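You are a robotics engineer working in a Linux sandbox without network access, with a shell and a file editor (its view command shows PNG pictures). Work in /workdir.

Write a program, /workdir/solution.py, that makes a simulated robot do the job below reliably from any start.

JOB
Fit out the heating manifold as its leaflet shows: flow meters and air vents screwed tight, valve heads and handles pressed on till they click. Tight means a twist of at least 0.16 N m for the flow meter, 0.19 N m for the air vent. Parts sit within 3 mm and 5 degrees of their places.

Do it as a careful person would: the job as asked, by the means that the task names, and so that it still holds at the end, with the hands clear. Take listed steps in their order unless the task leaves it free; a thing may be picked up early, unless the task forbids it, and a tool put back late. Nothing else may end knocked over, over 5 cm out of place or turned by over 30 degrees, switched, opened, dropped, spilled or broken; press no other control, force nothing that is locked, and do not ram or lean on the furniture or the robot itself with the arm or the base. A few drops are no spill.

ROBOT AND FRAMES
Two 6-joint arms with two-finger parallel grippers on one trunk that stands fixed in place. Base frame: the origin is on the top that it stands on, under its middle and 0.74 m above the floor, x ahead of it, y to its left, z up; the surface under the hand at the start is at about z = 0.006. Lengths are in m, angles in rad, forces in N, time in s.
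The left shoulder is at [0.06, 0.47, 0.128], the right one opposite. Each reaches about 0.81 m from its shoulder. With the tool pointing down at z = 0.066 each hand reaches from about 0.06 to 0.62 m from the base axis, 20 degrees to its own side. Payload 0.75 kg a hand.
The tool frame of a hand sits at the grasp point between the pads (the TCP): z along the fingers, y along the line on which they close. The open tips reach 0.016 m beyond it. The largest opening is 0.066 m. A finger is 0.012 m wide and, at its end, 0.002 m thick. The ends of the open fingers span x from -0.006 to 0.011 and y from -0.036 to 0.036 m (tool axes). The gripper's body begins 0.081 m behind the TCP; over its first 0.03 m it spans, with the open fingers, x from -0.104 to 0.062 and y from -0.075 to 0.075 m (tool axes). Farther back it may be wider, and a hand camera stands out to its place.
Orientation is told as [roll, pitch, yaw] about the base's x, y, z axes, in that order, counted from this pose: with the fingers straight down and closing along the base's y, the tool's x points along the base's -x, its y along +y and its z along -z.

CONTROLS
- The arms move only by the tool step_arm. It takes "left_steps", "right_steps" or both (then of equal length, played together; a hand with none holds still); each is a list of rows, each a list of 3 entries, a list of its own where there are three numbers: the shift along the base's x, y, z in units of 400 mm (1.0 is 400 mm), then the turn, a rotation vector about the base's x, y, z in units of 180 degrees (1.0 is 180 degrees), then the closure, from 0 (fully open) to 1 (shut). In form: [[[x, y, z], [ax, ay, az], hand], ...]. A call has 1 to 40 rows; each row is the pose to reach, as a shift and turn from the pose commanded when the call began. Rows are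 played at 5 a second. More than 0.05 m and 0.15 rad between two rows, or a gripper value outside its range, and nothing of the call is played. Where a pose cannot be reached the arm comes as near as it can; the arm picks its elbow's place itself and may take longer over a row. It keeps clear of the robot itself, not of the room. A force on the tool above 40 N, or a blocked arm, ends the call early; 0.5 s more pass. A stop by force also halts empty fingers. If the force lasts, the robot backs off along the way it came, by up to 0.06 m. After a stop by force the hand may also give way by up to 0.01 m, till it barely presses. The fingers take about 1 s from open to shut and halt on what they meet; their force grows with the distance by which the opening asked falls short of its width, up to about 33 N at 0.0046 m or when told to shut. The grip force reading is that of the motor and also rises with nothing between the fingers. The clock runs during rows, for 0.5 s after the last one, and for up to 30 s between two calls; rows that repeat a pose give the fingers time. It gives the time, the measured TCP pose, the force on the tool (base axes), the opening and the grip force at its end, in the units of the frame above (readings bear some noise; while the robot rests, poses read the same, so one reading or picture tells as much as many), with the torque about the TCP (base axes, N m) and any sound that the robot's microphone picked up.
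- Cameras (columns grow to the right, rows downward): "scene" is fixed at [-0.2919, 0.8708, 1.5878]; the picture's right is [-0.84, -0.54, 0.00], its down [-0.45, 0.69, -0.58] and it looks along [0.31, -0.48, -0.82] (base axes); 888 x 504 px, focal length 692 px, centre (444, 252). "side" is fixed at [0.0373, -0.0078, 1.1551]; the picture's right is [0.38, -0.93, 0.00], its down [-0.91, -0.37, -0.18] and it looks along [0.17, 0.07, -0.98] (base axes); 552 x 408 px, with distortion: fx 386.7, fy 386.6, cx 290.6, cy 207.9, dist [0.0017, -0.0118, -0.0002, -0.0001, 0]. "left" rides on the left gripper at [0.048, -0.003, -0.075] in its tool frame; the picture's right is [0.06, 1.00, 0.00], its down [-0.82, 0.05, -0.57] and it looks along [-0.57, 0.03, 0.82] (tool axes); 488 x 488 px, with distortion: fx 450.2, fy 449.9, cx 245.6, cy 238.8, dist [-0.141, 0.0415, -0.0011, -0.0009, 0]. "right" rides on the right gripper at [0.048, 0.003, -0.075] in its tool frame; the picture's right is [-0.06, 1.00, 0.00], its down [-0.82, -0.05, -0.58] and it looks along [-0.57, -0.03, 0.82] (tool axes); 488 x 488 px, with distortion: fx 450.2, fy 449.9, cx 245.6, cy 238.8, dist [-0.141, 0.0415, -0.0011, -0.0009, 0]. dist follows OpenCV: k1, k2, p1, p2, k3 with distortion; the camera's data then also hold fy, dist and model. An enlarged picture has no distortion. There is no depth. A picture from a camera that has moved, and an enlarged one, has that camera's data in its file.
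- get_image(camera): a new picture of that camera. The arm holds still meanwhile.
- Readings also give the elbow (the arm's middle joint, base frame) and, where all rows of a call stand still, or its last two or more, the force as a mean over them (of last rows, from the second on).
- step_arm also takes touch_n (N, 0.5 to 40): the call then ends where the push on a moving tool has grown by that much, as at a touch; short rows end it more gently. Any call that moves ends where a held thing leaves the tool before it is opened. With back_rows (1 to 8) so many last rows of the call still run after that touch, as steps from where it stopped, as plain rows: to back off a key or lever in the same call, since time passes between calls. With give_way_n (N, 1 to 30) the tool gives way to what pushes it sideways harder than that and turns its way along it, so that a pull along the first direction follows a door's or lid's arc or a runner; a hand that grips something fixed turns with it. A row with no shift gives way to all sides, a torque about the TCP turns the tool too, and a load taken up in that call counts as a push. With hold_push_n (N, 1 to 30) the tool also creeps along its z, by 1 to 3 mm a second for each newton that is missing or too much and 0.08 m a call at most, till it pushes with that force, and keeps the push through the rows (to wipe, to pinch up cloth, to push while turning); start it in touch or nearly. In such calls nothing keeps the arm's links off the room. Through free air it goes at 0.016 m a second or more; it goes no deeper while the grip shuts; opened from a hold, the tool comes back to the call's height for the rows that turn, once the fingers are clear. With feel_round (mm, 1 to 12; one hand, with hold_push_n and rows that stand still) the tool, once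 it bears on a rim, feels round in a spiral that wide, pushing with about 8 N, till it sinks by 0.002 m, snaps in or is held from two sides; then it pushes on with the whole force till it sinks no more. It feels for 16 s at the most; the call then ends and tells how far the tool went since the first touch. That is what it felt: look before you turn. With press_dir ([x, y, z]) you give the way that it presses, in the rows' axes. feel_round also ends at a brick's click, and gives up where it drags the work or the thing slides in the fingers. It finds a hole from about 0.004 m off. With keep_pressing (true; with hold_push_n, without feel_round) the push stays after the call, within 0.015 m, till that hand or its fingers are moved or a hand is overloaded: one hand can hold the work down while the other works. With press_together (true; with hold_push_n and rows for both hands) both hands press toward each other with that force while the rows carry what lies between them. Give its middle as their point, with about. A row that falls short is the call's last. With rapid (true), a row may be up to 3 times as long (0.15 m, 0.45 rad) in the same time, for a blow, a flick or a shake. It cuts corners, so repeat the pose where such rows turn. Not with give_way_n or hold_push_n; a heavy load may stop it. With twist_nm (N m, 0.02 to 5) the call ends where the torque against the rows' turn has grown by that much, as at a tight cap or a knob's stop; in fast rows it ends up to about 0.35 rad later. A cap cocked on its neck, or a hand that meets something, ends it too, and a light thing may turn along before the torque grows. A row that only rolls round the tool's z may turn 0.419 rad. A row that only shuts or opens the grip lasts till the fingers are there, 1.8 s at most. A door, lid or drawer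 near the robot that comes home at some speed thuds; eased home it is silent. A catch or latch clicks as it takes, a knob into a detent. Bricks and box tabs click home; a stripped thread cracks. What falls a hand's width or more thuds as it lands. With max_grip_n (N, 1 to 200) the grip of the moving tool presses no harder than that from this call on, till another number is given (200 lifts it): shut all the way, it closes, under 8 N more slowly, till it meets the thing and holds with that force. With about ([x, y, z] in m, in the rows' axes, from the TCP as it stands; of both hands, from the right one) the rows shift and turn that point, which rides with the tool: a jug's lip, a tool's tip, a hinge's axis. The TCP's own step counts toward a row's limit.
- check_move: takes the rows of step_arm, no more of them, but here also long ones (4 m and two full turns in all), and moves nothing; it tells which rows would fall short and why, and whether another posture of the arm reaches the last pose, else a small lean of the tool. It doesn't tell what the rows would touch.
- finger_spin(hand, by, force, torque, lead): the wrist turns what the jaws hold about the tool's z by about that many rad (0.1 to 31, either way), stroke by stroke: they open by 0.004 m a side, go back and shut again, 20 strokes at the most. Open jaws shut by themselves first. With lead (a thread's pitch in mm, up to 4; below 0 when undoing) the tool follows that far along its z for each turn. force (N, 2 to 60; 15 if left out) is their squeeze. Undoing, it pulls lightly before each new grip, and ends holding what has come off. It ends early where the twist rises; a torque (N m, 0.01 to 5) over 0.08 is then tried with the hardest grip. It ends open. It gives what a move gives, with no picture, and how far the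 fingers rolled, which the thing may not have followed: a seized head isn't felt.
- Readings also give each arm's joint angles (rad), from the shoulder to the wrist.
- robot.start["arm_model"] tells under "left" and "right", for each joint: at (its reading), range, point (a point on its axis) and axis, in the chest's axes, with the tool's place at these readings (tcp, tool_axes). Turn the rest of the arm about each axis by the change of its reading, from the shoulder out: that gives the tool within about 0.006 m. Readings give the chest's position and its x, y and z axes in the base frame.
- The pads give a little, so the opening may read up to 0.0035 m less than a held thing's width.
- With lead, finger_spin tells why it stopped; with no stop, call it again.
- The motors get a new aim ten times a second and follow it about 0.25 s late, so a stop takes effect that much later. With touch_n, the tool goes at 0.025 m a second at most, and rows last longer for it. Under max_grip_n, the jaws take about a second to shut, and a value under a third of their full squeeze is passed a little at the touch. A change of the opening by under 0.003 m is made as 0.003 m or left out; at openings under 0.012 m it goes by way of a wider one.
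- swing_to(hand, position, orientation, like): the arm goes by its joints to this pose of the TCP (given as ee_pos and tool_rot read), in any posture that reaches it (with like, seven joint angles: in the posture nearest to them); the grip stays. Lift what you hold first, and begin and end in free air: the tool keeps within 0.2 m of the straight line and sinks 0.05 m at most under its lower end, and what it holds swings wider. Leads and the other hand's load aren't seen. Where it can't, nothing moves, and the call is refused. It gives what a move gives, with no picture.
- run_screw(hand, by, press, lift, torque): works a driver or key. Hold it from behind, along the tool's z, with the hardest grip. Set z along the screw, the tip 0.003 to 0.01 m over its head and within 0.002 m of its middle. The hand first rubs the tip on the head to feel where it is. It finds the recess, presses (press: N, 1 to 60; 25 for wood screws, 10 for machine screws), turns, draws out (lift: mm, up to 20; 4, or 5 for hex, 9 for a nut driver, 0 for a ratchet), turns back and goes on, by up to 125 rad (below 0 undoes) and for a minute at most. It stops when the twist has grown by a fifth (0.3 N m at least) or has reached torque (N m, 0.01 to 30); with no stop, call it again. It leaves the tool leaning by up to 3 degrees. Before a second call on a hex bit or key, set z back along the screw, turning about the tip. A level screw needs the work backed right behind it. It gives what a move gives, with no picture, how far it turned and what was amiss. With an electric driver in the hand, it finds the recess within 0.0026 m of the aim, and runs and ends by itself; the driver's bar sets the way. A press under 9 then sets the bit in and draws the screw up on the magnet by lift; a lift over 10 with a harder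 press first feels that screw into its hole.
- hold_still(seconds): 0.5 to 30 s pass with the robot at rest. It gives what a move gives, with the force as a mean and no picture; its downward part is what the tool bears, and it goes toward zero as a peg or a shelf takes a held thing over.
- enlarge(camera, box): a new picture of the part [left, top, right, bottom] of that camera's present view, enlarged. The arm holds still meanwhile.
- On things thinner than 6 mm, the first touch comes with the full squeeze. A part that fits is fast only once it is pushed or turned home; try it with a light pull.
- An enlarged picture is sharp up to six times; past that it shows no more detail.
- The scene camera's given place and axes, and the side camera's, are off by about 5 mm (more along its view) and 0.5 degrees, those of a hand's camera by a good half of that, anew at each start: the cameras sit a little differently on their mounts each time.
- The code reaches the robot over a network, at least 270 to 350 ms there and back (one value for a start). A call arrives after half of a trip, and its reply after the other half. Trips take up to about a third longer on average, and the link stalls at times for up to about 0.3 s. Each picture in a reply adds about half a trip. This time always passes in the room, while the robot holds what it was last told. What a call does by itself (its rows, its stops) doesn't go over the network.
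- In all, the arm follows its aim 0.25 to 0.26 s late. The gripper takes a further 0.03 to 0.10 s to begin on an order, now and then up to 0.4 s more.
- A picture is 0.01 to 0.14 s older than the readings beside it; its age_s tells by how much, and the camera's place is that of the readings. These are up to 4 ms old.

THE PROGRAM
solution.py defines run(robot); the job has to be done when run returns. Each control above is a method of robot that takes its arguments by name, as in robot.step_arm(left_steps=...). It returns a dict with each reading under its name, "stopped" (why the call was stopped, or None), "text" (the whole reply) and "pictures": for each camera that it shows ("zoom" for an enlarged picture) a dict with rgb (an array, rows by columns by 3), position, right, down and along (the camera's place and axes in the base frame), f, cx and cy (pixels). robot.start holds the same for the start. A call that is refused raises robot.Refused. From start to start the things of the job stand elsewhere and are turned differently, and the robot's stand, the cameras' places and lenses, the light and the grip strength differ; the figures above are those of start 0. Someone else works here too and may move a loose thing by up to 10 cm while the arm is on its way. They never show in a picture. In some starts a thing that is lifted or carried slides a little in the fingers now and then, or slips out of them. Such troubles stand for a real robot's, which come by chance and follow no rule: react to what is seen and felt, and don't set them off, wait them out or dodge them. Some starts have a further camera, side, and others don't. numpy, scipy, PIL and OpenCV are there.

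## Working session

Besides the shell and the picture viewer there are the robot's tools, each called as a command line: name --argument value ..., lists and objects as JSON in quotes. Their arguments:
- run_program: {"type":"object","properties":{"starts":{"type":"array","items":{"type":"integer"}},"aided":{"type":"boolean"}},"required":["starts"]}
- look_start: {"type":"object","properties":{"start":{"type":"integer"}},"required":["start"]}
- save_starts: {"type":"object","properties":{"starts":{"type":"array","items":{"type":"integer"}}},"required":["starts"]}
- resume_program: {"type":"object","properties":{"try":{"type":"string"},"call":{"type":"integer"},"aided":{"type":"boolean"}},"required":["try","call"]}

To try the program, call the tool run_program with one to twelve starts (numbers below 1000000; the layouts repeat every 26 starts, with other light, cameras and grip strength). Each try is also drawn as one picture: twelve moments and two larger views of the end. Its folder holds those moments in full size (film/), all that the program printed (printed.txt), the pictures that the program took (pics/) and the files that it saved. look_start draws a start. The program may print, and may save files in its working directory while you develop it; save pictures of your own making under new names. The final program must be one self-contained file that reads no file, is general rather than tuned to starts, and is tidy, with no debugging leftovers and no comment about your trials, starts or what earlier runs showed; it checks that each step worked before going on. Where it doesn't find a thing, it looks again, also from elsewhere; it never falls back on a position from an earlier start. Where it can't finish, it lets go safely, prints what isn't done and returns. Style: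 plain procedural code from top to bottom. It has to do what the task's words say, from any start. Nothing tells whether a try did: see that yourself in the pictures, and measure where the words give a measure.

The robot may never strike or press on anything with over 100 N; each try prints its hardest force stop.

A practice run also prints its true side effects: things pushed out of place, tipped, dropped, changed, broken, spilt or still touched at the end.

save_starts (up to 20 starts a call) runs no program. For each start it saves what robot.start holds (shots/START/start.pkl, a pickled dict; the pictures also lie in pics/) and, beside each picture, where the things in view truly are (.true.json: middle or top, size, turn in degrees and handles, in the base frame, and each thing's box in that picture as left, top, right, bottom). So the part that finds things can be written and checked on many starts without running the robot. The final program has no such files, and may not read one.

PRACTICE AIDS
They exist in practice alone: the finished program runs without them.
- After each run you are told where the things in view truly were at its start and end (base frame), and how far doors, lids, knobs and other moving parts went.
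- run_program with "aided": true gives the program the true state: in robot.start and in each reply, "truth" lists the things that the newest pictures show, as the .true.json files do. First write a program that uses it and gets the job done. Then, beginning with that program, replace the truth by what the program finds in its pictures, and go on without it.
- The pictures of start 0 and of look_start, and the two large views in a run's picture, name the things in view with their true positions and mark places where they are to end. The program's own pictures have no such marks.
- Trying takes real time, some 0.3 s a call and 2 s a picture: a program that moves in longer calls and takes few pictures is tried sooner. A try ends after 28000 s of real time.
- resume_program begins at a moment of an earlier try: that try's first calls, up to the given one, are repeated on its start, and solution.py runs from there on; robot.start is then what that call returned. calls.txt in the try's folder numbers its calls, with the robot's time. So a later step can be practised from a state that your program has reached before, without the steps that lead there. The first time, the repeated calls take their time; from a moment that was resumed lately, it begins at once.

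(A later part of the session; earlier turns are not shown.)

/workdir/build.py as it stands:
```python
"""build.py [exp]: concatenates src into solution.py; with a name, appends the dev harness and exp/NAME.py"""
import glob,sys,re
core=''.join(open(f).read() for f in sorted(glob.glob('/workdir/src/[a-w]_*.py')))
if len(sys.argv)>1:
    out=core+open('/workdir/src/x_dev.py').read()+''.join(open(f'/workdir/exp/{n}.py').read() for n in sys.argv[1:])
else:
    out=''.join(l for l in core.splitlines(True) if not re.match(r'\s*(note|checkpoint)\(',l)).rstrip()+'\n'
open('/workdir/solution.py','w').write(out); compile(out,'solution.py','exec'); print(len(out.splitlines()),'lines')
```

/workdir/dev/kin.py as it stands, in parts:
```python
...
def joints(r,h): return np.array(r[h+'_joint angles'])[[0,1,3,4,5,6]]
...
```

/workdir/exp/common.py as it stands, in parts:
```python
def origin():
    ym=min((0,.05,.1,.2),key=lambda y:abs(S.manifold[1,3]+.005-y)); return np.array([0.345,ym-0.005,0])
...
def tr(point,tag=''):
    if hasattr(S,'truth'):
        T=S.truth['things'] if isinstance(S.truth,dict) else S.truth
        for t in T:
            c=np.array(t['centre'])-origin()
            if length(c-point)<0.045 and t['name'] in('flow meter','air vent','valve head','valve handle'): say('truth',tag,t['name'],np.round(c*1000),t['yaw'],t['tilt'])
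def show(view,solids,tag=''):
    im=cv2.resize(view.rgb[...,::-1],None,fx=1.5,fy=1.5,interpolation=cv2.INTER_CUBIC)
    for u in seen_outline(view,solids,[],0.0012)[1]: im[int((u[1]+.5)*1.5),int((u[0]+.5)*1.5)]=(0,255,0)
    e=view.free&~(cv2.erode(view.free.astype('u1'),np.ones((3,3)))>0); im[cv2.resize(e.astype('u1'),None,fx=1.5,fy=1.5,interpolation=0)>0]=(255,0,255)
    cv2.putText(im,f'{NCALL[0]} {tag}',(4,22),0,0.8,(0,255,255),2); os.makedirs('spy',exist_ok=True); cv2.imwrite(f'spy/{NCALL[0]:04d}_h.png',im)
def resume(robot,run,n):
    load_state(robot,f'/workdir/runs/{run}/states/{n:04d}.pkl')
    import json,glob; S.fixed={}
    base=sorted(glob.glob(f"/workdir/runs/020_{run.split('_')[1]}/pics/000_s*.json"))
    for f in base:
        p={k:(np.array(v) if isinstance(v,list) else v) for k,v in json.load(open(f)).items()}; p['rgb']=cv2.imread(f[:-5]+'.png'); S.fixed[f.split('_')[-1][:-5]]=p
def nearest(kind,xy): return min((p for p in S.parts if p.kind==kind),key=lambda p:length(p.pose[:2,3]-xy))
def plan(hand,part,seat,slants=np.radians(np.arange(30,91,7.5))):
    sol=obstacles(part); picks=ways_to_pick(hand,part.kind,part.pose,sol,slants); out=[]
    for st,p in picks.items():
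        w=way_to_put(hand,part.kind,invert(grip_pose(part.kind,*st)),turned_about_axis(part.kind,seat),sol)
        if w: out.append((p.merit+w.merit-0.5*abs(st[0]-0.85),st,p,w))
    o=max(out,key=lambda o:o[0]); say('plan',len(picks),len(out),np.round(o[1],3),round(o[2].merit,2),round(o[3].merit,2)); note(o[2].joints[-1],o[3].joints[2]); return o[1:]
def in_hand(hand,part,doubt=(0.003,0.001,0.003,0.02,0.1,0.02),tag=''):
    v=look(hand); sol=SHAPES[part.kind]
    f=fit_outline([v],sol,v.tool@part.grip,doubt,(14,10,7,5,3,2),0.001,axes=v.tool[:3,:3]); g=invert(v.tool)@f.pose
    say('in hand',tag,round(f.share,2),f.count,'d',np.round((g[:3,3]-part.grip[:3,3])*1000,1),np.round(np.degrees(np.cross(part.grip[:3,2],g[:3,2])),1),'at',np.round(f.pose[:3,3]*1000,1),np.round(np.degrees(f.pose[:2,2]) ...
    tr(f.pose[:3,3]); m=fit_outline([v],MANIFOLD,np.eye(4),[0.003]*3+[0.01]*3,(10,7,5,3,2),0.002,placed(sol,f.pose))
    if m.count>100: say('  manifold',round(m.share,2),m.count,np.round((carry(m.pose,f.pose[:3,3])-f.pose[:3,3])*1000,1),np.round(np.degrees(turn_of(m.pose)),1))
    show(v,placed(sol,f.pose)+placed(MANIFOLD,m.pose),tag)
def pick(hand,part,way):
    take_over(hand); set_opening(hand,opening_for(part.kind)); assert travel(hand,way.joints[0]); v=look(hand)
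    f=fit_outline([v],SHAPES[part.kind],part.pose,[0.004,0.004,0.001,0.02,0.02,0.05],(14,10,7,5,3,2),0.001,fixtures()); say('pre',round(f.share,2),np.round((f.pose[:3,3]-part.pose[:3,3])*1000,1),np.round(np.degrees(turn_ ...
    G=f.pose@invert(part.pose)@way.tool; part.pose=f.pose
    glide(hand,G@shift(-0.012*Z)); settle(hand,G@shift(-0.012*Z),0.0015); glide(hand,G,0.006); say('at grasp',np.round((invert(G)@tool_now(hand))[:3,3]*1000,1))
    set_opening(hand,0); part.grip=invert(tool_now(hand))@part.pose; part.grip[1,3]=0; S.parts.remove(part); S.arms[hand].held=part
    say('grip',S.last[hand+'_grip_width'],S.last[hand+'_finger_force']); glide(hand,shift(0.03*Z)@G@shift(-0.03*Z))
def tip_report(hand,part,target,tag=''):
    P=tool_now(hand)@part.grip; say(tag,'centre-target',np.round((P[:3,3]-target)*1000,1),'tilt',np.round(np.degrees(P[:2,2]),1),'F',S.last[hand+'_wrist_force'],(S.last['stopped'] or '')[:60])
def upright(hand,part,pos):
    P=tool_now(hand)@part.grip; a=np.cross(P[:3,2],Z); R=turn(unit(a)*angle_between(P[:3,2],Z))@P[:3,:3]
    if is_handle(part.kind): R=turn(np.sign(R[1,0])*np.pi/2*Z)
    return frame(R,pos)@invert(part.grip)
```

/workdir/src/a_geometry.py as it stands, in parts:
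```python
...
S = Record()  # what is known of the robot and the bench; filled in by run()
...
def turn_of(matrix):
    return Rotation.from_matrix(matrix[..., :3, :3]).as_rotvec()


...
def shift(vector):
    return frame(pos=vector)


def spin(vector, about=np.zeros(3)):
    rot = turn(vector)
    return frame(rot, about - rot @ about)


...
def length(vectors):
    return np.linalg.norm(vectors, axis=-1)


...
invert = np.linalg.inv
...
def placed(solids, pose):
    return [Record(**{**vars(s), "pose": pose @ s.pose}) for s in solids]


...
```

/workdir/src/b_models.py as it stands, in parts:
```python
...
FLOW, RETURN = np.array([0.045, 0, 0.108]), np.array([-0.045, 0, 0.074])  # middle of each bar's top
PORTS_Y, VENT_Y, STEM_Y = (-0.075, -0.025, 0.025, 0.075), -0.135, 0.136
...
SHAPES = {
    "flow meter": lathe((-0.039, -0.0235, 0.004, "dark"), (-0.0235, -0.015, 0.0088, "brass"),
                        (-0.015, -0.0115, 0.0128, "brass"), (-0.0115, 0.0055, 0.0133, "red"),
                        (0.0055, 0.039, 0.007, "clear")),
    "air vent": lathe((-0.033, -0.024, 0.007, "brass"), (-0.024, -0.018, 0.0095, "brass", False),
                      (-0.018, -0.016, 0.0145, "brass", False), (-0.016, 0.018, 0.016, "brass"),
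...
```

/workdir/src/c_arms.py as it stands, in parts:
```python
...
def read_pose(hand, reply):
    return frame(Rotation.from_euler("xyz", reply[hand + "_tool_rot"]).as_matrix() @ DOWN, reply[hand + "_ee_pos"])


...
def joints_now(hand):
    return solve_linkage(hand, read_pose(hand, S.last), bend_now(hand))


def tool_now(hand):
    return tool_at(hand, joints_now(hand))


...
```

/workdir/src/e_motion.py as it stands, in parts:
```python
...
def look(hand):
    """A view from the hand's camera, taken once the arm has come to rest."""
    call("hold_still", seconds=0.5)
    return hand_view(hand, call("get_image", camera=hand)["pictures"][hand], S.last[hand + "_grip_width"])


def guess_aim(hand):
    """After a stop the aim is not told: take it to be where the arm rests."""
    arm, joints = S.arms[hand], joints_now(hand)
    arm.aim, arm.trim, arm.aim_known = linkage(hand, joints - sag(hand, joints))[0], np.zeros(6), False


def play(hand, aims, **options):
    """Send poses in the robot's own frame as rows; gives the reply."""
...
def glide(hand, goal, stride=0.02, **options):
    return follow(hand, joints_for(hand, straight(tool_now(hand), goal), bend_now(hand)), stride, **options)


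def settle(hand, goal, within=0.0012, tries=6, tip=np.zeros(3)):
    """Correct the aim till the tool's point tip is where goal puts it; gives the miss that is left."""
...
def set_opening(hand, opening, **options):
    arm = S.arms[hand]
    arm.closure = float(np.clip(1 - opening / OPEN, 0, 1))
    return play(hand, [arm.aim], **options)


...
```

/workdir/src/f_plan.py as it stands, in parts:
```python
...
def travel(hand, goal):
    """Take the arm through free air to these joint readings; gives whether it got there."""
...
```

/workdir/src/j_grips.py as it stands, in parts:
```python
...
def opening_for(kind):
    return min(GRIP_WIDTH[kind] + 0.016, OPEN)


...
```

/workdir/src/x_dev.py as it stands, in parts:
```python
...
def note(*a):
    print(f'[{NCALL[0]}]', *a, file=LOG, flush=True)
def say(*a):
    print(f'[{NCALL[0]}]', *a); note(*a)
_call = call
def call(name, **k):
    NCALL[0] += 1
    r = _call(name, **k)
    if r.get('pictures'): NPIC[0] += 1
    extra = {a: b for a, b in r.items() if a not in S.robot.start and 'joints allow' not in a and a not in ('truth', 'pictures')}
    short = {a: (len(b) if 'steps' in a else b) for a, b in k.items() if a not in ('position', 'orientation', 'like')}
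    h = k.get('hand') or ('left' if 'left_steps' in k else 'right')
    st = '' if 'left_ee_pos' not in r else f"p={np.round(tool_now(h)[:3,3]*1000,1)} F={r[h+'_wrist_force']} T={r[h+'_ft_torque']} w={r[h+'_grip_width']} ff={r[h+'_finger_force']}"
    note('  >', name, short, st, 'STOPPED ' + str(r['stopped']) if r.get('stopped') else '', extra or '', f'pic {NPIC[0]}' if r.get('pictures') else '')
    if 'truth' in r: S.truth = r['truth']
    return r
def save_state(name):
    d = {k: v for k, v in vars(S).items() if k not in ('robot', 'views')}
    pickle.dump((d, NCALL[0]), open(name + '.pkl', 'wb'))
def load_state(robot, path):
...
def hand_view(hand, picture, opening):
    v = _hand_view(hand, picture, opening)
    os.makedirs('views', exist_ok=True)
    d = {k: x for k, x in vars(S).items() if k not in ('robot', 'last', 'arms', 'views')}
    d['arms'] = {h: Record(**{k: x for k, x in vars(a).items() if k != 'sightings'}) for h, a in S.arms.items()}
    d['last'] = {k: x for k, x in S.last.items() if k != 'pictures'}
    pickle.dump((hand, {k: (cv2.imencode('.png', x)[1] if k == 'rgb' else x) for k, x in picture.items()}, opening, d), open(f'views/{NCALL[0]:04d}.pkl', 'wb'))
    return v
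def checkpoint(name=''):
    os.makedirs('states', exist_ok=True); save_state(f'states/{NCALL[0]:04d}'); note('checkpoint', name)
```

View /workdir/tmp/a.png

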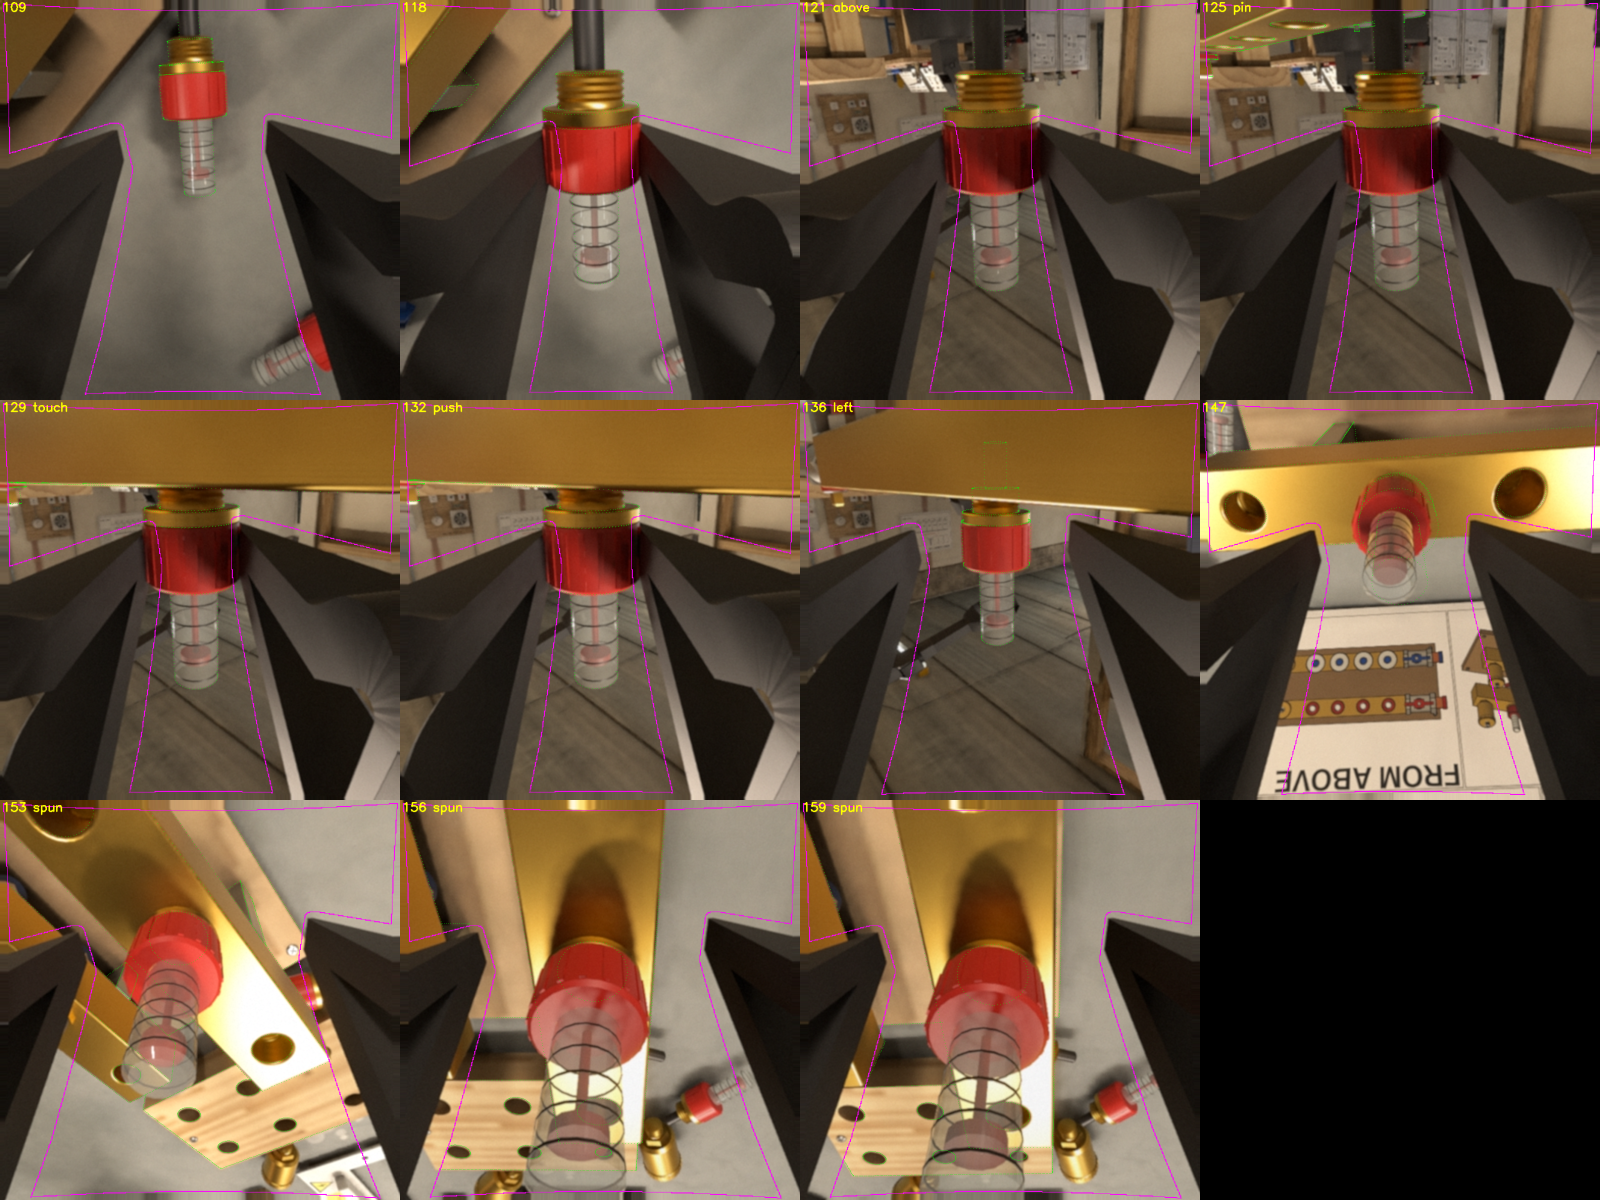

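```bash
cd /workdir; cat > exp/e2.py <<'E'
def roll(h,by,lead=0.0,**o):
    a=S.arms[h].aim; n=int(abs(by)/0.4)+1
    return play(h,[a@spin(by*(i+1)/n*Z)@shift(lead*by*(i+1)/n/2/np.pi*Z) for i in range(n)],**o)
def run(robot):
    resume(robot,'022_start26',150); h='right'; seat=FLOW-0.075*Y+0.02*Z
    def rep(t):
        say(t,'q6',round(joints_now(h)[5],3),'lag',round(turn_of(invert(read_pose(h,S.last))@S.arms[h].aim)[2],3),np.round(tool_now(h)[:3,3]*1000,1),S.last[h+'_wrist_force'],S.last[h+'_ft_torque'][2],S.last[h+'_grip_width'],(S.last['stopped'] or '')[:50],S.last.get('sound',''))
    roll(h,-3.4); rep('back'); look(h); say(list(S.last), str(getattr(S,'truth',None))[:300]); tr(seat)
    for stroke in range(3):
        set_opening(h,0); rep('shut')
        for k in range(6):
            roll(h,0.8,0.002,twist_nm=0.25); rep('roll')
            if S.last['stopped']: break
        look(h); tr(seat)
        if S.last['stopped']: break
        set_opening(h,0.036); roll(h,-4.8); rep('back')
    checkpoint()
    for k in range(14):
        roll(h,0.04); rep('more')
    look(h); tr(seat); note(S.last['text'])
E
python3 build.py common e2
```

```text
1267 lines
```

resume_program --try "022_start26" --call 46 --aided true

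```text
start 26: the program crashed; ended at 91 s after 1 calls; force stops 0; side effects: none; picture: runs/023_start26/film.png
truly, at the start (base frame, m): flow meter middle [0.469, -0.252, 0.013], turned 133.0 degrees; flow meter middle [0.395, -0.192, 0.013], turned -109.0 degrees; flow meter middle [0.238, -0.144, 0.013], turned -133.0 degrees; flow meter middle [0.108, -0.102, 0.013], turned 80.0 degrees; air vent middle [0.285, -0.368, 0.017], turned -30.0 degrees; air vent middle [0.435, -0.311, 0.016], turned -176.0 degrees; valve head middle [0.471, 0.096, 0.02], turned -96.0 degrees; valve head middle [0.342, 0.226, 0.02], turned 71.0 degrees; valve head middle [0.219, 0.135, 0.02], turned 137.0 degrees; valve head middle [0.51, 0.347, 0.02], turned -115.0 degrees; valve handle middle [0.129, 0.156, 0.008], turned 93.0 degrees; valve handle middle [0.248, 0.021, 0.008], turned 103.0 degrees; manifold leaflet middle [0.614, 0.005, 0.133], turned -90.0 degrees
truly, at the end (base frame, m): flow meter middle [0.469, -0.252, 0.013], turned 133.0 degrees; flow meter middle [0.395, -0.192, 0.013], turned -109.0 degrees; flow meter middle [0.238, -0.144, 0.013], turned -133.0 degrees; flow meter middle [0.108, -0.102, 0.013], turned 80.0 degrees; air vent middle [0.285, -0.368, 0.017], turned -30.0 degrees; air vent middle [0.435, -0.311, 0.016], turned -176.0 degrees; valve head middle [0.471, 0.096, 0.02], turned -96.0 degrees; valve head middle [0.342, 0.226, 0.02], turned 71.0 degrees; valve head middle [0.219, 0.135, 0.02], turned 137.0 degrees; valve head middle [0.51, 0.347, 0.02], turned -115.0 degrees; valve handle middle [0.129, 0.156, 0.008], turned 93.0 degrees; valve handle middle [0.248, 0.021, 0.008], turned 103.0 degrees; manifold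 leaflet middle [0.614, 0.005, 0.133], turned -90.0 degrees; consumer unit cover middle [0.355, -0.53, 0.013], turned -90.0 degrees; hinge leaflet middle [0.841, -0.335, 0.133], turned 90.0 degrees
Traceback (most recent call last):
  File "solution.py", line 1255, in run
    roll(h,-3.4); rep('back'); look(h); say(list(S.last), str(getattr(S,'truth',None))[:300]); tr(seat)
    ~~~~^^^^^^^^
  File "solution.py", line 1250, in roll
    return play(h,[a@spin(by*(i+1)/n*Z)@shift(lead*by*(i+1)/n/2/np.pi*Z) for i in range(n)],**o)
  File "solution.py", line 521, in play
    reply = call("step_arm", **{hand + "_steps": rows}, **options)
  File "solution.py", line 1171, in call
    r = _call(name, **k)
  File "solution.py", line 496, in call
    reply = getattr(S.robot, name)(**arguments)
Refused: row 1 steps farther than a row can; nothing moved
```

resume_program --try "022_start26" --call 150 --aided true

```text
start 26: the program ran to its end; ended at 372 s after 52 calls; force stops 0; side effects: none; picture: runs/024_start26/film.png
truly, at the start (base frame, m): flow meter middle [0.469, -0.252, 0.013], turned 133.0 degrees; flow meter middle [0.395, -0.192, 0.013], turned -109.0 degrees; flow meter middle [0.238, -0.144, 0.013], turned -133.0 degrees; flow meter middle [0.108, -0.102, 0.013], turned 80.0 degrees; air vent middle [0.285, -0.368, 0.017], turned -30.0 degrees; air vent middle [0.435, -0.311, 0.016], turned -176.0 degrees; valve head middle [0.471, 0.096, 0.02], turned -96.0 degrees; valve head middle [0.342, 0.226, 0.02], turned 71.0 degrees; valve head middle [0.219, 0.135, 0.02], turned 137.0 degrees; valve head middle [0.51, 0.347, 0.02], turned -115.0 degrees; valve handle middle [0.129, 0.156, 0.008], turned 93.0 degrees; valve handle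 middle [0.248, 0.021, 0.008], turned 103.0 degrees; manifold leaflet middle [0.614, 0.005, 0.133], turned -90.0 degrees
truly, at the end (base frame, m): flow meter middle [0.469, -0.252, 0.013], turned 133.0 degrees; flow meter middle [0.395, -0.192, 0.013], turned -109.0 degrees; flow meter middle [0.39, -0.08, 0.124], turned -159.0 degrees; flow meter middle [0.108, -0.102, 0.013], turned 80.0 degrees; air vent middle [0.285, -0.368, 0.017], turned -30.0 degrees; air vent middle [0.435, -0.311, 0.016], turned -176.0 degrees; valve head middle [0.471, 0.096, 0.02], turned -96.0 degrees; valve head middle [0.342, 0.226, 0.02], turned 71.0 degrees; valve head middle [0.219, 0.135, 0.02], turned 137.0 degrees; valve head middle [0.51, 0.347, 0.02], turned -115.0 degrees; valve handle middle [0.129, 0.156, 0.008], turned 93.0 degrees; valve handle middle [0.248, 0.021, 0.008], turned 103.0 degrees; manifold leaflet middle [0.614, 0.005, 0.133], turned -90.0 degrees
1.2] -0.03 0.0363  
[165] shut q6 -2.47 lag -0.01 [ 46.1 -75.5 135. ] [-4.4, -6.3, 0.1] -0.07 0.0246  
[166] roll q6 -1.687 lag 0.006 [ 46.  -75.9 134.8] [-2.8, -4.5, 0.3] 0.05 0.0246  
[167] roll q6 -0.891 lag 0.01 [ 45.6 -76.2 134.7] [1.8, 0.0, 4.7] 0.08 0.0246  
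[168] roll q6 -0.089 lag 0.008 [ 45.1 -76.2 134.4] [2.9, 2.2, 7.2] 0.08 0.0246  
[169] roll q6 0.714 lag 0.006 [ 44.9 -75.5 134.2] [-0.4, -2.8, 2.6] 0.06 0.0246  
[170] roll q6 1.513 lag 0.007 [ 45.  -75.1 134. ] [-2.6, -4.3, 0.7] 0.04 0.0246  
[171] roll q6 2.316 lag 0.003 [ 45.5 -74.9 133.8] [0.5, -0.3, 3.3] 0.02 0.0246  
[175] back q6 -2.464 lag -0.014 [ 45.3 -73.8 133.3] [0.6, 0.1, 0.6] -0.07 0.0363  
[176] shut q6 -2.474 lag -0.008 [ 46.9 -75.1 132.6] [4.3, 2.7, 4.5] -0.04 0.0246  
[177] roll q6 -1.682 lag 0.001 [ 46.7 -76.2 132.1] [-2.5, -3.8, -0.4] 0.08 0.0246  
[178] roll q6 -0.892 lag 0.01 [ 45.8 -76.7 131.9] [-0.9, -2.8, 0.8] 0.09 0.0246  
[179] roll q6 -0.088 lag 0.006 [ 44.8 -76.3 131.6] [-0.6, -2.7, 1.4] 0.03 0.0246  
[180] roll q6 0.717 lag 0.003 [ 44.  -75.8 131.7] [-2.7, -6.4, 0.7] 0.07 0.0246  
[181] roll q6 1.516 lag 0.005 [ 44.1 -74.7 131.3] [-2.6, -3.1, 0.3] 0.06 0.0246  
[182] roll q6 2.315 lag 0.006 [ 45.2 -74.2 131.1] [1.1, 0.6, 1.7] 0.02 0.0246  
[186] back q6 -2.462 lag -0.017 [ 45.6 -73.1 130.5] [1.2, 1.5, -0.6] -0.03 0.0363  
[187] more q6 -2.443 lag 0.006 [ 44.4 -74.3 130.6] [-3.4, -4.1, -1.0] 0.04 0.0363  
[188] more q6 -2.399 lag 0.002 [ 44.2 -74.4 130.7] [-2.3, -2.9, -1.1] 0.05 0.0363  
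[189] more q6 -2.362 lag 0.005 [ 44.2 -74.3 130.7] [-1.0, -2.8, -0.3] 0.08 0.0363  
[190] more q6 -2.322 lag 0.005 [ 44.2 -74.2 130.7] [0.6, -0.6, -0.3] 0.04 0.0363  
[191] more q6 -2.282 lag 0.005 [ 44.2 -74.2 130.7] [0.1, -1.1, -0.3] 0.03 0.0363  
[192] more q6 -2.245 lag 0.007 [ 44.2 -74.1 130.7] [-1.6, -1.5, 0.2] 0.07 0.0363  
[193] more q6 -2.198 lag 0.0 [ 44.2 -74.1 130.7] [-0.4, -1.0, -0.5] 0.0 0.0363  
[194] more q6 -2.159 lag 0.002 [ 44.3 -73.8 130.7] [-0.4, -2.2, -1.5] 0.06 0.0363  
[195] more q6 -2.123 lag 0.005 [ 44.5 -73.8 130.6] [-0.6, -1.0, -1.2] 0.06 0.0363  
[196] more q6 -2.08 lag 0.003 [ 44.5 -73.8 130.5] [-0.3, -1.7, -0.6] 0.02 0.0363  
[197] more q6 -2.045 lag 0.007 [ 44.5 -73.8 130.5] [-2.4, -0.7, -1.2] 0.0 0.0363  
[198] more q6 -2.0 lag 0.003 [ 44.4 -73.8 130.6] [-0.2, -0.9, 0.7] 0.03 0.0363  
[199] more q6 -1.963 lag 0.006 [ 44.4 -73.7 130.6] [-2.2, -2.5, -0.8] 0.05 0.0363  
[200] more q6 -1.921 lag 0.004 [ 44.4 -73.7 130.6] [-3.8, -5.7, -0.8] 0.01 0.0363
```

```bash
cd /workdir; head -c 900 runs/024_start26/printed.txt; cat >> exp/common.py <<'E'
def roll(h,by,lead=0.0,**o):
    a=S.arms[h].aim; n=int(abs(by)/0.4)+1
    return play(h,[a@spin(by*(i+1)/n*Z)@shift(lead*by*(i+1)/n/2/np.pi*Z) for i in range(n)],**o)
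def rep(h,t):
    say(t,'q6',round(joints_now(h)[5],3),'lag',round(turn_of(invert(read_pose(h,S.last))@S.arms[h].aim)[2],3),np.round(tool_now(h)[:3,3]*1000,1),S.last[h+'_ft_torque'][2],S.last[h+'_grip_width'],(S.last['stopped'] or '')[:50],[v for k,v in S.last.items() if 'sound' in k or 'heard' in k] or '')
E
cat > exp/e2.py <<'E'
def run(robot):
    resume(robot,'024_start26',186); h='right'
    set_opening(h,0); rep(h,'shut')
    for k in range(24):
        roll(h,0.2,0.002); rep(h,'roll')
    note(S.last['text'])
E
python3 build.py common e2
```

```text
[151] back q6 -2.464 lag -0.016 [ 45.7 -73.2 137.1] [1.2, 0.9, 0.6] -0.03 0.0445  
[153] ['stopped', 'text', 't', 'left_ee_pos', 'left_tool_rot', 'left_wrist_force', 'left_mean force', 'left_ft_torque', 'left_grip_width', 'left_finger_force', 'left_joint angles', 'left_elbow', 'right_ee_pos', 'right_tool_rot', 'right_wrist_force', 'right_mean force', 'right_ft_torque', 'right_grip_width', 'right_finger_force', 'right_joint angles', 'right_elbow', 'chest position', 'chest axes', 'truth', 'pictures'] [{'name': 'flow meter', 'centre': [0.469, -0.252, 0.013], 'size': [0.026, 0.026, 0.078], 'yaw': 133.0, 'tilt': 90, 'foot_top_z': [-0.003, 0.028]}, {'name': 'flow meter', 'centre': [0.395, -0.192, 0.013], 'size': [0.026, 0.026, 0.078], 'yaw': -109.0, 'tilt': 90, 'foot_top_z': [-0.003, 0.028]}, {'name
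[154] shut q6 -2.471 lag -0.009 [ 45.6 -75.4 136.7] [-1.6, -2.6, -0.6] -0.07 0.0246  
[155] rol1258 lines
```

resume_program --try "024_start26" --call 186

```text
start 26: the program ran to its end; ended at 382 s after 25 calls; force stops 0; side effects: mf meter2 is still touched; picture: runs/025_start26/film.png
truly, at the start (base frame, m): flow meter middle [0.469, -0.252, 0.013], turned 133.0 degrees; flow meter middle [0.395, -0.192, 0.013], turned -109.0 degrees; flow meter middle [0.238, -0.144, 0.013], turned -133.0 degrees; flow meter middle [0.108, -0.102, 0.013], turned 80.0 degrees; air vent middle [0.285, -0.368, 0.017], turned -30.0 degrees; air vent middle [0.435, -0.311, 0.016], turned -176.0 degrees; valve head middle [0.471, 0.096, 0.02], turned -96.0 degrees; valve head middle [0.342, 0.226, 0.02], turned 71.0 degrees; valve head middle [0.219, 0.135, 0.02], turned 137.0 degrees; valve head middle [0.51, 0.347, 0.02], turned -115.0 degrees; valve handle middle [0.129, 0.156, 0.008], turned 93.0 degrees; valve handle middle [0.248, 0.021, 0.008], turned 103.0 degrees; manifold leaflet middle [0.614, 0.005, 0.133], turned -90.0 degrees
truly, at the end (base frame, m): flow meter middle [0.469, -0.252, 0.013], turned 133.0 degrees; flow meter middle [0.395, -0.192, 0.013], turned -109.0 degrees; flow meter middle [0.39, -0.08, 0.123], turned -59.0 degrees; flow meter middle [0.108, -0.102, 0.013], turned 80.0 degrees; air vent middle [0.285, -0.368, 0.017], turned -30.0 degrees; air vent middle [0.435, -0.311, 0.016], turned -176.0 degrees; valve head middle [0.471, 0.096, 0.02], turned -96.0 degrees; valve head middle [0.342, 0.226, 0.02], turned 71.0 degrees; valve head middle [0.219, 0.135, 0.02], turned 137.0 degrees; valve head middle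 [0.51, 0.347, 0.02], turned -115.0 degrees; valve handle middle [0.129, 0.156, 0.008], turned 93.0 degrees; valve handle middle [0.248, 0.021, 0.008], turned 103.0 degrees; manifold leaflet middle [0.614, 0.005, 0.133], turned -90.0 degrees
[187] shut q6 -2.471 lag -0.01 [ 46.2 -75.3 130.6] 0.0 0.0246  
[188] roll q6 -2.283 lag 0.003 [ 46.2 -75.4 130.6] 0.08 0.0246  
[189] roll q6 -2.085 lag 0.003 [ 46.2 -75.5 130.5] 0.05 0.0246  
[190] roll q6 -1.883 lag 0.002 [ 46.2 -75.6 130.4] 0.07 0.0246  
[191] roll q6 -1.687 lag 0.007 [ 46.  -75.7 130.4] 0.05 0.0246  
[192] roll q6 -1.485 lag 0.004 [ 46.  -75.8 130.3] 0.08 0.0246  
[193] roll q6 -1.282 lag 0.001 [ 46.  -75.9 130.4] 0.09 0.0246  
[194] roll q6 -1.083 lag 0.002 [ 45.9 -76.  130.3] 0.06 0.0246  
[195] roll q6 -0.883 lag 0.002 [ 45.8 -76.  130.3] 0.08 0.0246  
[196] roll q6 -0.684 lag 0.003 [ 45.6 -76.  130.2] 0.08 0.0246  
[197] roll q6 -0.483 lag 0.002 [ 45.5 -76.  130.2] 0.07 0.0246  
[198] roll q6 -0.288 lag 0.007 [ 45.2 -76.  130. ] 0.06 0.0246  
[199] roll q6 -0.087 lag 0.006 [ 45.1 -76.  130. ] 0.07 0.0246  
[200] roll q6 0.116 lag 0.003 [ 45.  -75.9 129.9] 0.06 0.0246  
[201] roll q6 0.317 lag 0.003 [ 44.9 -75.8 129.9] 0.07 0.0246  
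[202] roll q6 0.512 lag 0.007 [ 44.9 -75.7 129.8] 0.07 0.0246  
[203] roll q6 0.717 lag 0.003 [ 44.8 -75.6 129.8] 0.03 0.0246  
[204] roll q6 0.919 lag 0.002 [ 44.7 -75.4 129.7] 0.05 0.0246  
[205] roll q6 1.118 lag 0.003 [ 44.7 -75.3 129.6] 0.08 0.0246  
[206] roll q6 1.316 lag 0.005 [ 44.7 -75.2 129.5] 0.05 0.0246  
[207] roll q6 1.519 lag 0.002 [ 44.8 -75.1 129.5] 0.1 0.0246  
[208] roll q6 1.711 lag 0.01 [ 44.9 -75.  129.4] 0.14 0.0246  
[209] roll q6 1.908 lag 0.013 [ 45.1 -74.9 129.3] 0.27 0.0246  
[210] roll q6 2.106 lag 0.015 [ 45.1 -74.8 129.4] 0.35 0.0246  
[211] roll q6 2.303 lag 0.02 [ 44.8 -73.1 129.5] 0.47 0.0246
```

```bash
cd /workdir; cat > exp/e2.py <<'E'
def run(robot):
    resume(robot,'024_start26',186); h='right'; S.last=robot.start; guess_aim(h); S.arms[h].closure=1.0
    set_opening(h,0.036); roll(h,-4.5); set_opening(h,0); rep(h,'shut')
    for k in range(16):
        roll(h,0.15,0.002); rep(h,'roll')
        if 'crack' in S.last['text']: say([l for l in S.last['text'].split('\n') if 'crack' in l]); break
    note(S.last['text'])
E
python3 build.py common e2
```

```text
1259 lines
```

resume_program --try "025_start26" --call 211

```text
start 26: the program ran to its end; ended at 409 s after 19 calls; force stops 0; side effects: none; picture: runs/026_start26/film.png
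truly, at the start (base frame, m): flow meter middle [0.469, -0.252, 0.013], turned 133.0 degrees; flow meter middle [0.395, -0.192, 0.013], turned -109.0 degrees; flow meter middle [0.238, -0.144, 0.013], turned -133.0 degrees; flow meter middle [0.108, -0.102, 0.013], turned 80.0 degrees; air vent middle [0.285, -0.368, 0.017], turned -30.0 degrees; air vent middle [0.435, -0.311, 0.016], turned -176.0 degrees; valve head middle [0.471, 0.096, 0.02], turned -96.0 degrees; valve head middle [0.342, 0.226, 0.02], turned 71.0 degrees; valve head middle [0.219, 0.135, 0.02], turned 137.0 degrees; valve head middle [0.51, 0.347, 0.02], turned -115.0 degrees; valve handle middle [0.129, 0.156, 0.008], turned 93.0 degrees; valve handle middle [0.248, 0.021, 0.008], turned 103.0 degrees; manifold leaflet middle [0.614, 0.005, 0.133], turned -90.0 degrees
truly, at the end (base frame, m): flow meter middle [0.469, -0.252, 0.013], turned 133.0 degrees; flow meter middle [0.395, -0.192, 0.013], turned -109.0 degrees; flow meter middle [0.39, -0.08, 0.123], turned -59.0 degrees; flow meter middle [0.108, -0.102, 0.013], turned 80.0 degrees; air vent middle [0.285, -0.368, 0.017], turned -30.0 degrees; air vent middle [0.435, -0.311, 0.016], turned -176.0 degrees; valve head middle [0.471, 0.096, 0.02], turned -96.0 degrees; valve head middle [0.342, 0.226, 0.02], turned 71.0 degrees; valve head middle [0.219, 0.135, 0.02], turned 137.0 degrees; valve head middle [0.51, 0.347, 0.02], turned -115.0 degrees; valve handle middle [0.129, 0.156, 0.008], turned 93.0 degrees; valve handle middle [0.248, 0.021, 0.008], turned 103.0 degrees; manifold leaflet middle [0.614, 0.005, 0.133], turned -90.0 degrees
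[189] shut q6 -1.149 lag -0.001 [ 44.2 -73.8 123.2] -0.07 0.0452  
[190] roll q6 -1.007 lag 0.007 [ 44.6 -73.9 123.1] 0.11 0.0406  
[191] roll q6 -0.864 lag 0.014 [ 44.9 -73.8 122.9] 0.28 0.0371  
[192] roll q6 -0.722 lag 0.023 [ 45.3 -73.4 122.8] 0.53 0.0351  
[193] roll q6 -0.606 lag 0.059 [ 45.5 -72.6 123. ] 1.46 0.0343  
[194] roll q6 -0.471 lag 0.077 [ 45.6 -71.1 122.9] 1.93 0.0363  
[195] roll q6 -0.339 lag 0.098 [ 46.  -70.3 122.7] 2.52 0.039  
[196] roll q6 -0.217 lag 0.128 [ 46.5 -68.6 122.6] 3.35 0.0421  
[197] roll q6 -0.178 lag 0.001 [ 46.7 -68.1 122.7] 0.16 0.0437 stopped in row 1 (right hand): the arm was blocked 
[198] roll q6 -0.155 lag 0.132 [ 46.5 -67.6 122.5] 3.72 0.0441  
[199] roll q6 -0.149 lag 0.001 [ 46.4 -67.4 122.6] 0.23 0.0445 stopped in row 1 (right hand): the arm was blocked 
[200] roll q6 -0.134 lag 0.14 [ 46.4 -67.2 122.5] 3.87 0.0445  
[201] roll q6 -0.134 lag 0.002 [ 46.4 -67.2 122.5] 0.21 0.0449 stopped in row 1 (right hand): the arm was blocked 
[202] roll q6 -0.113 lag 0.136 [ 46.3 -66.6 122.2] 3.83 0.0452  
[203] roll q6 -0.106 lag 0.281 [ 46.3 -66.3 122.2] 3.89 0.0452  
[204] roll q6 -0.095 lag 0.423 [ 46.2 -66.1 122. ] 3.88 0.0456  
[205] roll q6 -0.087 lag 0.567 [ 46.4 -65.9 121.9] 3.95 0.046
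```

```bash
cd /workdir; head -4 runs/026_start26/log.txt | cut -c1-500
```

```text
[187]   > step_arm {'right_steps': 1} p=[ 45.2 -72.7 129.5] F=[-1.1, -2.0, -0.5] T=[0.03, -0.11, -0.01] w=0.0363 ff=0.0  {'left_mean force': [0.18, 0.39, -0.08], 'right_mean force': [0.59, 0.24, 1.26]} 
[188]   > step_arm {'right_steps': 12} p=[ 44.2 -73.8 123.2] F=[1.1, 1.9, 1.5] T=[0.0, 0.04, -0.09] w=0.0452 ff=32.8 STOPPED stopped in row 12 (right hand): the arm was blocked (hand on something outside); the commanded pose is now the measured one {'stops so far': 1, 'stopped in row 12 (right hand)': 'the arm was blocked (hand on something outside); the commanded pose is now the measured one'} 
[189]   > step_arm {'right_steps': 1} p=[ 44.2 -73.8 123.2] F=[1.1, 3.2, 0.6] T=[-0.1, 0.25, -0.07] w=0.0452 ff=32.7  {'left_mean force': [0.07, 0.09, 0.27], 'right_mean force': [1.25, 2.21, 0.78], 'stops so far': 1} 
[189] shut q6 -1.149 lag -0.001 [ 44.2 -73.8 123.2] -0.07 0.0452  
```

```bash
cd /workdir; tail -22 runs/026_start26/calls.txt | head -6; ls runs/026_start26/film; grep -A30 "^\[211\] t:" runs/025_start26/log.txt | grep right_; python3 - <<'E'
exec(open('/workdir/dev/lib.py').read())
d,n=pickle.load(open('runs/024_start26/states/0186.pkl','rb')); vars(S).update(d); print(S.arms['right'].aim, S.arms['right'].closure, read_pose('right',S.last))
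E
```

```text
209 380.1 s step_arm
210 381.1 s step_arm
211 382.2 s step_arm
212 383.5 s step_arm
213 386.8 s step_arm
214 387.9 s step_arm
00_351s.png
01_351s.png
02_370s.png
03_370s.png
04_370s.png
05_370s.png
06_391s.png
07_391s.png
08_391s.png
09_391s.png
10_409s.png
11_409s.png
right_ee_pos: [0.3897, -0.0766, 0.1282]
right_tool_rot: [0.026, -0.032, -1.412]
right_wrist_force: [3.2, 3.0, 3.9]
right_ft_torque: [-0.2, 0.16, 0.47]
right_grip_width: 0.0246
right_finger_force: 32.7
right_joint angles: [0.888, 0.581, 0.0, 1.052, -0.04, 1.511, 2.302]
right_elbow: [0.1949, -0.304, 0.346]
[[ 0.9734  0.2247  0.0448  0.3898]
 [ 0.2254 -0.9742 -0.0096 -0.0749]
 [ 0.0415  0.0194 -0.9989  0.1415]
 [ 0.      0.      0.      1.    ]] 0.4545454545454546 [[ 0.9776  0.2082  0.0319  0.3905]
 [ 0.209  -0.9776 -0.0249 -0.0766]
 [ 0.026   0.031  -0.9992  0.1292]
 [ 0.      0.      0.      1.    ]]
```

```bash
cd /workdir; python3 - <<'E'
s=open('src/x_dev.py').read()
s=s.replace('''def call(name, **k):
    NCALL[0] += 1
''','''def call(name, **k):
    os.makedirs('states', exist_ok=True); save_state(f'states/{NCALL[0]:04d}')
    NCALL[0] += 1
''')
s=s.replace('''    d = {k: v for k, v in vars(S).items() if k not in ('robot', 'views')}
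''','''    d = {k: v for k, v in vars(S).items() if k not in ('robot', 'views', 'fixed', 'truth')}
    d['last'] = {k: x for k, x in S.last.items() if k != 'pictures'}
''')
s=s.replace("('robot', 'last', 'arms', 'views')","('robot', 'last', 'arms', 'views', 'fixed', 'truth')")
s=s.replace("and a not in ('truth', 'pictures')}","and a not in ('truth', 'pictures', 'stops so far') and 'mean force' not in a and 'stopped in' not in a}")
open('src/x_dev.py','w').write(s)
E
cat > exp/e2.py <<'E'
def run(robot):
    resume(robot,'024_start26',186); h='right'; S.last=robot.start; NCALL[0]=211; a=S.arms[h]; a.aim=a.aim@spin(4.8*Z)@shift(0.002*4.8/2/np.pi*Z)
    set_opening(h,0.036); play(h,[shift(0.007*Z)@a.aim]); roll(h,-4.5); set_opening(h,0); rep(h,'shut')
    for k in range(18):
        roll(h,0.15); rep(h,'roll')
        if 'crack' in S.last['text']: say([l for l in S.last['text'].split('\n') if 'crack' in l]); break
    note(S.last['text']); set_opening(h,0.036)
E
python3 build.py common e2
```

```text
1261 lines
```

resume_program --try "025_start26" --call 211

```text
start 26: the program ran to its end; ended at 410 s after 23 calls; force stops 0; side effects: none; picture: runs/027_start26/film.png
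truly, at the start (base frame, m): flow meter middle [0.469, -0.252, 0.013], turned 133.0 degrees; flow meter middle [0.395, -0.192, 0.013], turned -109.0 degrees; flow meter middle [0.238, -0.144, 0.013], turned -133.0 degrees; flow meter middle [0.108, -0.102, 0.013], turned 80.0 degrees; air vent middle [0.285, -0.368, 0.017], turned -30.0 degrees; air vent middle [0.435, -0.311, 0.016], turned -176.0 degrees; valve head middle [0.471, 0.096, 0.02], turned -96.0 degrees; valve head middle [0.342, 0.226, 0.02], turned 71.0 degrees; valve head middle [0.219, 0.135, 0.02], turned 137.0 degrees; valve head middle [0.51, 0.347, 0.02], turned -115.0 degrees; valve handle middle [0.129, 0.156, 0.008], turned 93.0 degrees; valve handle middle [0.248, 0.021, 0.008], turned 103.0 degrees; manifold leaflet middle [0.614, 0.005, 0.133], turned -90.0 degrees
truly, at the end (base frame, m): flow meter middle [0.469, -0.252, 0.013], turned 133.0 degrees; flow meter middle [0.395, -0.192, 0.013], turned -109.0 degrees; flow meter middle [0.39, -0.08, 0.123], turned -59.0 degrees; flow meter middle [0.108, -0.102, 0.013], turned 80.0 degrees; air vent middle [0.285, -0.368, 0.017], turned -30.0 degrees; air vent middle [0.435, -0.311, 0.016], turned -176.0 degrees; valve head middle [0.471, 0.096, 0.02], turned -96.0 degrees; valve head middle [0.342, 0.226, 0.02], turned 71.0 degrees; valve head middle [0.219, 0.135, 0.02], turned 137.0 degrees; valve head middle [0.51, 0.347, 0.02], turned -115.0 degrees; valve handle middle [0.129, 0.156, 0.008], turned 93.0 degrees; valve handle middle [0.248, 0.021, 0.008], turned 103.0 degrees; manifold leaflet middle [0.614, 0.005, 0.133], turned -90.0 degrees
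[215] shut q6 -2.167 lag -0.011 [ 44.4 -75.3 134.1] -0.09 0.0246  
[216] roll q6 -2.047 lag 0.018 [ 45.  -75.2 134.1] 0.5 0.0246  
[217] roll q6 -1.896 lag 0.017 [ 45.6 -75.4 134.1] 0.4 0.0246  
[218] roll q6 -1.749 lag 0.019 [ 46.1 -75.8 134. ] 0.45 0.0246  
[219] roll q6 -1.595 lag 0.014 [ 46.2 -76.  134. ] 0.45 0.0246  
[220] roll q6 -1.442 lag 0.012 [ 45.8 -75.8 134. ] 0.31 0.0246  
[221] roll q6 -1.299 lag 0.019 [ 45.6 -75.6 133.9] 0.57 0.0246  
[222] roll q6 -1.143 lag 0.016 [ 44.6 -74.  133.6] 0.4 0.0246  
[223] roll q6 -0.99 lag 0.015 [ 44.2 -72.4 133.6] 0.44 0.0246  
[224] roll q6 -0.843 lag 0.019 [ 44.8 -72.9 134.1] 0.51 0.0246  
[225] roll q6 -0.693 lag 0.018 [ 45.1 -72.9 134.2] 0.34 0.0246  
[226] roll q6 -0.548 lag 0.022 [ 45.7 -73.1 134.1] 0.48 0.0246  
[227] roll q6 -0.395 lag 0.018 [ 46.1 -73.1 134.1] 0.45 0.0246  
[228] roll q6 -0.244 lag 0.016 [ 46.2 -73.6 134. ] 0.3 0.0246  
[229] roll q6 -0.095 lag 0.016 [ 46.5 -73.8 134. ] 0.57 0.0242  
[230] roll q6 0.055 lag 0.016 [ 46.3 -74.1 134.3] 0.39 0.0246  
[231] roll q6 0.208 lag 0.013 [ 46.2 -74.6 134.3] 0.45 0.0246  
[232] roll q6 0.355 lag 0.016 [ 46.6 -74.6 134.3] 0.44 0.0246  
[233] roll q6 0.513 lag 0.007 [ 45.8 -75.3 134.3] 0.27 0.0246
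```

```bash
cd /workdir; cat >> exp/common.py <<'E'
def tr(point,tag=''):
    if hasattr(S,'truth'):
        for t in S.truth:
            c=np.array(t['centre'])-origin()
            if length(c-point)<0.03 and t['name'] in('flow meter','air vent','valve head','valve handle'): say('  truth',tag,t['name'],np.round(c*1000),t['yaw'],t['tilt'])
def heard():
    return [l for l in S.last['text'].split('\n') if 'click' in l or 'sound' in l or 'crack' in l or 'thud' in l or 'hear' in l]
def bring(h,m,seat,entry):
    st,p,w=plan(h,m,shift(entry*Z)@seat); pick(h,m,p); in_hand(h,m); s=seat[:3,3]
    assert travel(h,w.joints[0]); G=upright(h,m,s)
    glide(h,shift((entry+0.008)*Z)@G); in_hand(h,m,tag='hover')
    G=upright(h,m,s); settle(h,shift((entry+0.004)*Z)@G,0.0008,6,m.grip[:3,3]); tip_report(h,m,s,'above'); checkpoint()
    glide(h,shift(-0.004*Z)@G,0.003,touch_n=4); tip_report(h,m,s,'touch'); say(heard()); in_hand(h,m,tag='touch')
def leave(h,m):
    P=tool_now(h)@m.grip; set_opening(h,opening_for(m.kind)); S.arms[h].held=None; m.pose=P; S.parts.append(m)
    glide(h,tool_now(h)@shift(-0.04*Z)); show(look(h),placed(SHAPES[m.kind],P),'left'); tr(P[:3,3])
E
cat > exp/e3.py <<'E'
def run(robot):
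    resume(robot,'020_start26',104); h='left'
    for m,seat,entry in ((nearest('valve head',(-0.126,0.14)),shift(RETURN+0.025*Y+0.0275*Z),0.0163),(nearest('blue handle',(0,0)),shift(RETURN+STEM_Y*Y+0.017*Z)@spin(np.pi/2*Z),0.0113)):
        try: bring(h,m,seat,entry)
        except ValueError: say('no plan'); continue
        for f in (5,10,15,20,25,30):
            play(h,[S.arms[h].aim]*8,hold_push_n=f,press_dir=[0,0,-1]); tip_report(h,m,seat[:3,3],f'push {f}'); say(heard())
            if heard(): break
        in_hand(h,m,tag='pushed'); leave(h,m)
E
python3 build.py common e3
```

```text
1279 lines
```

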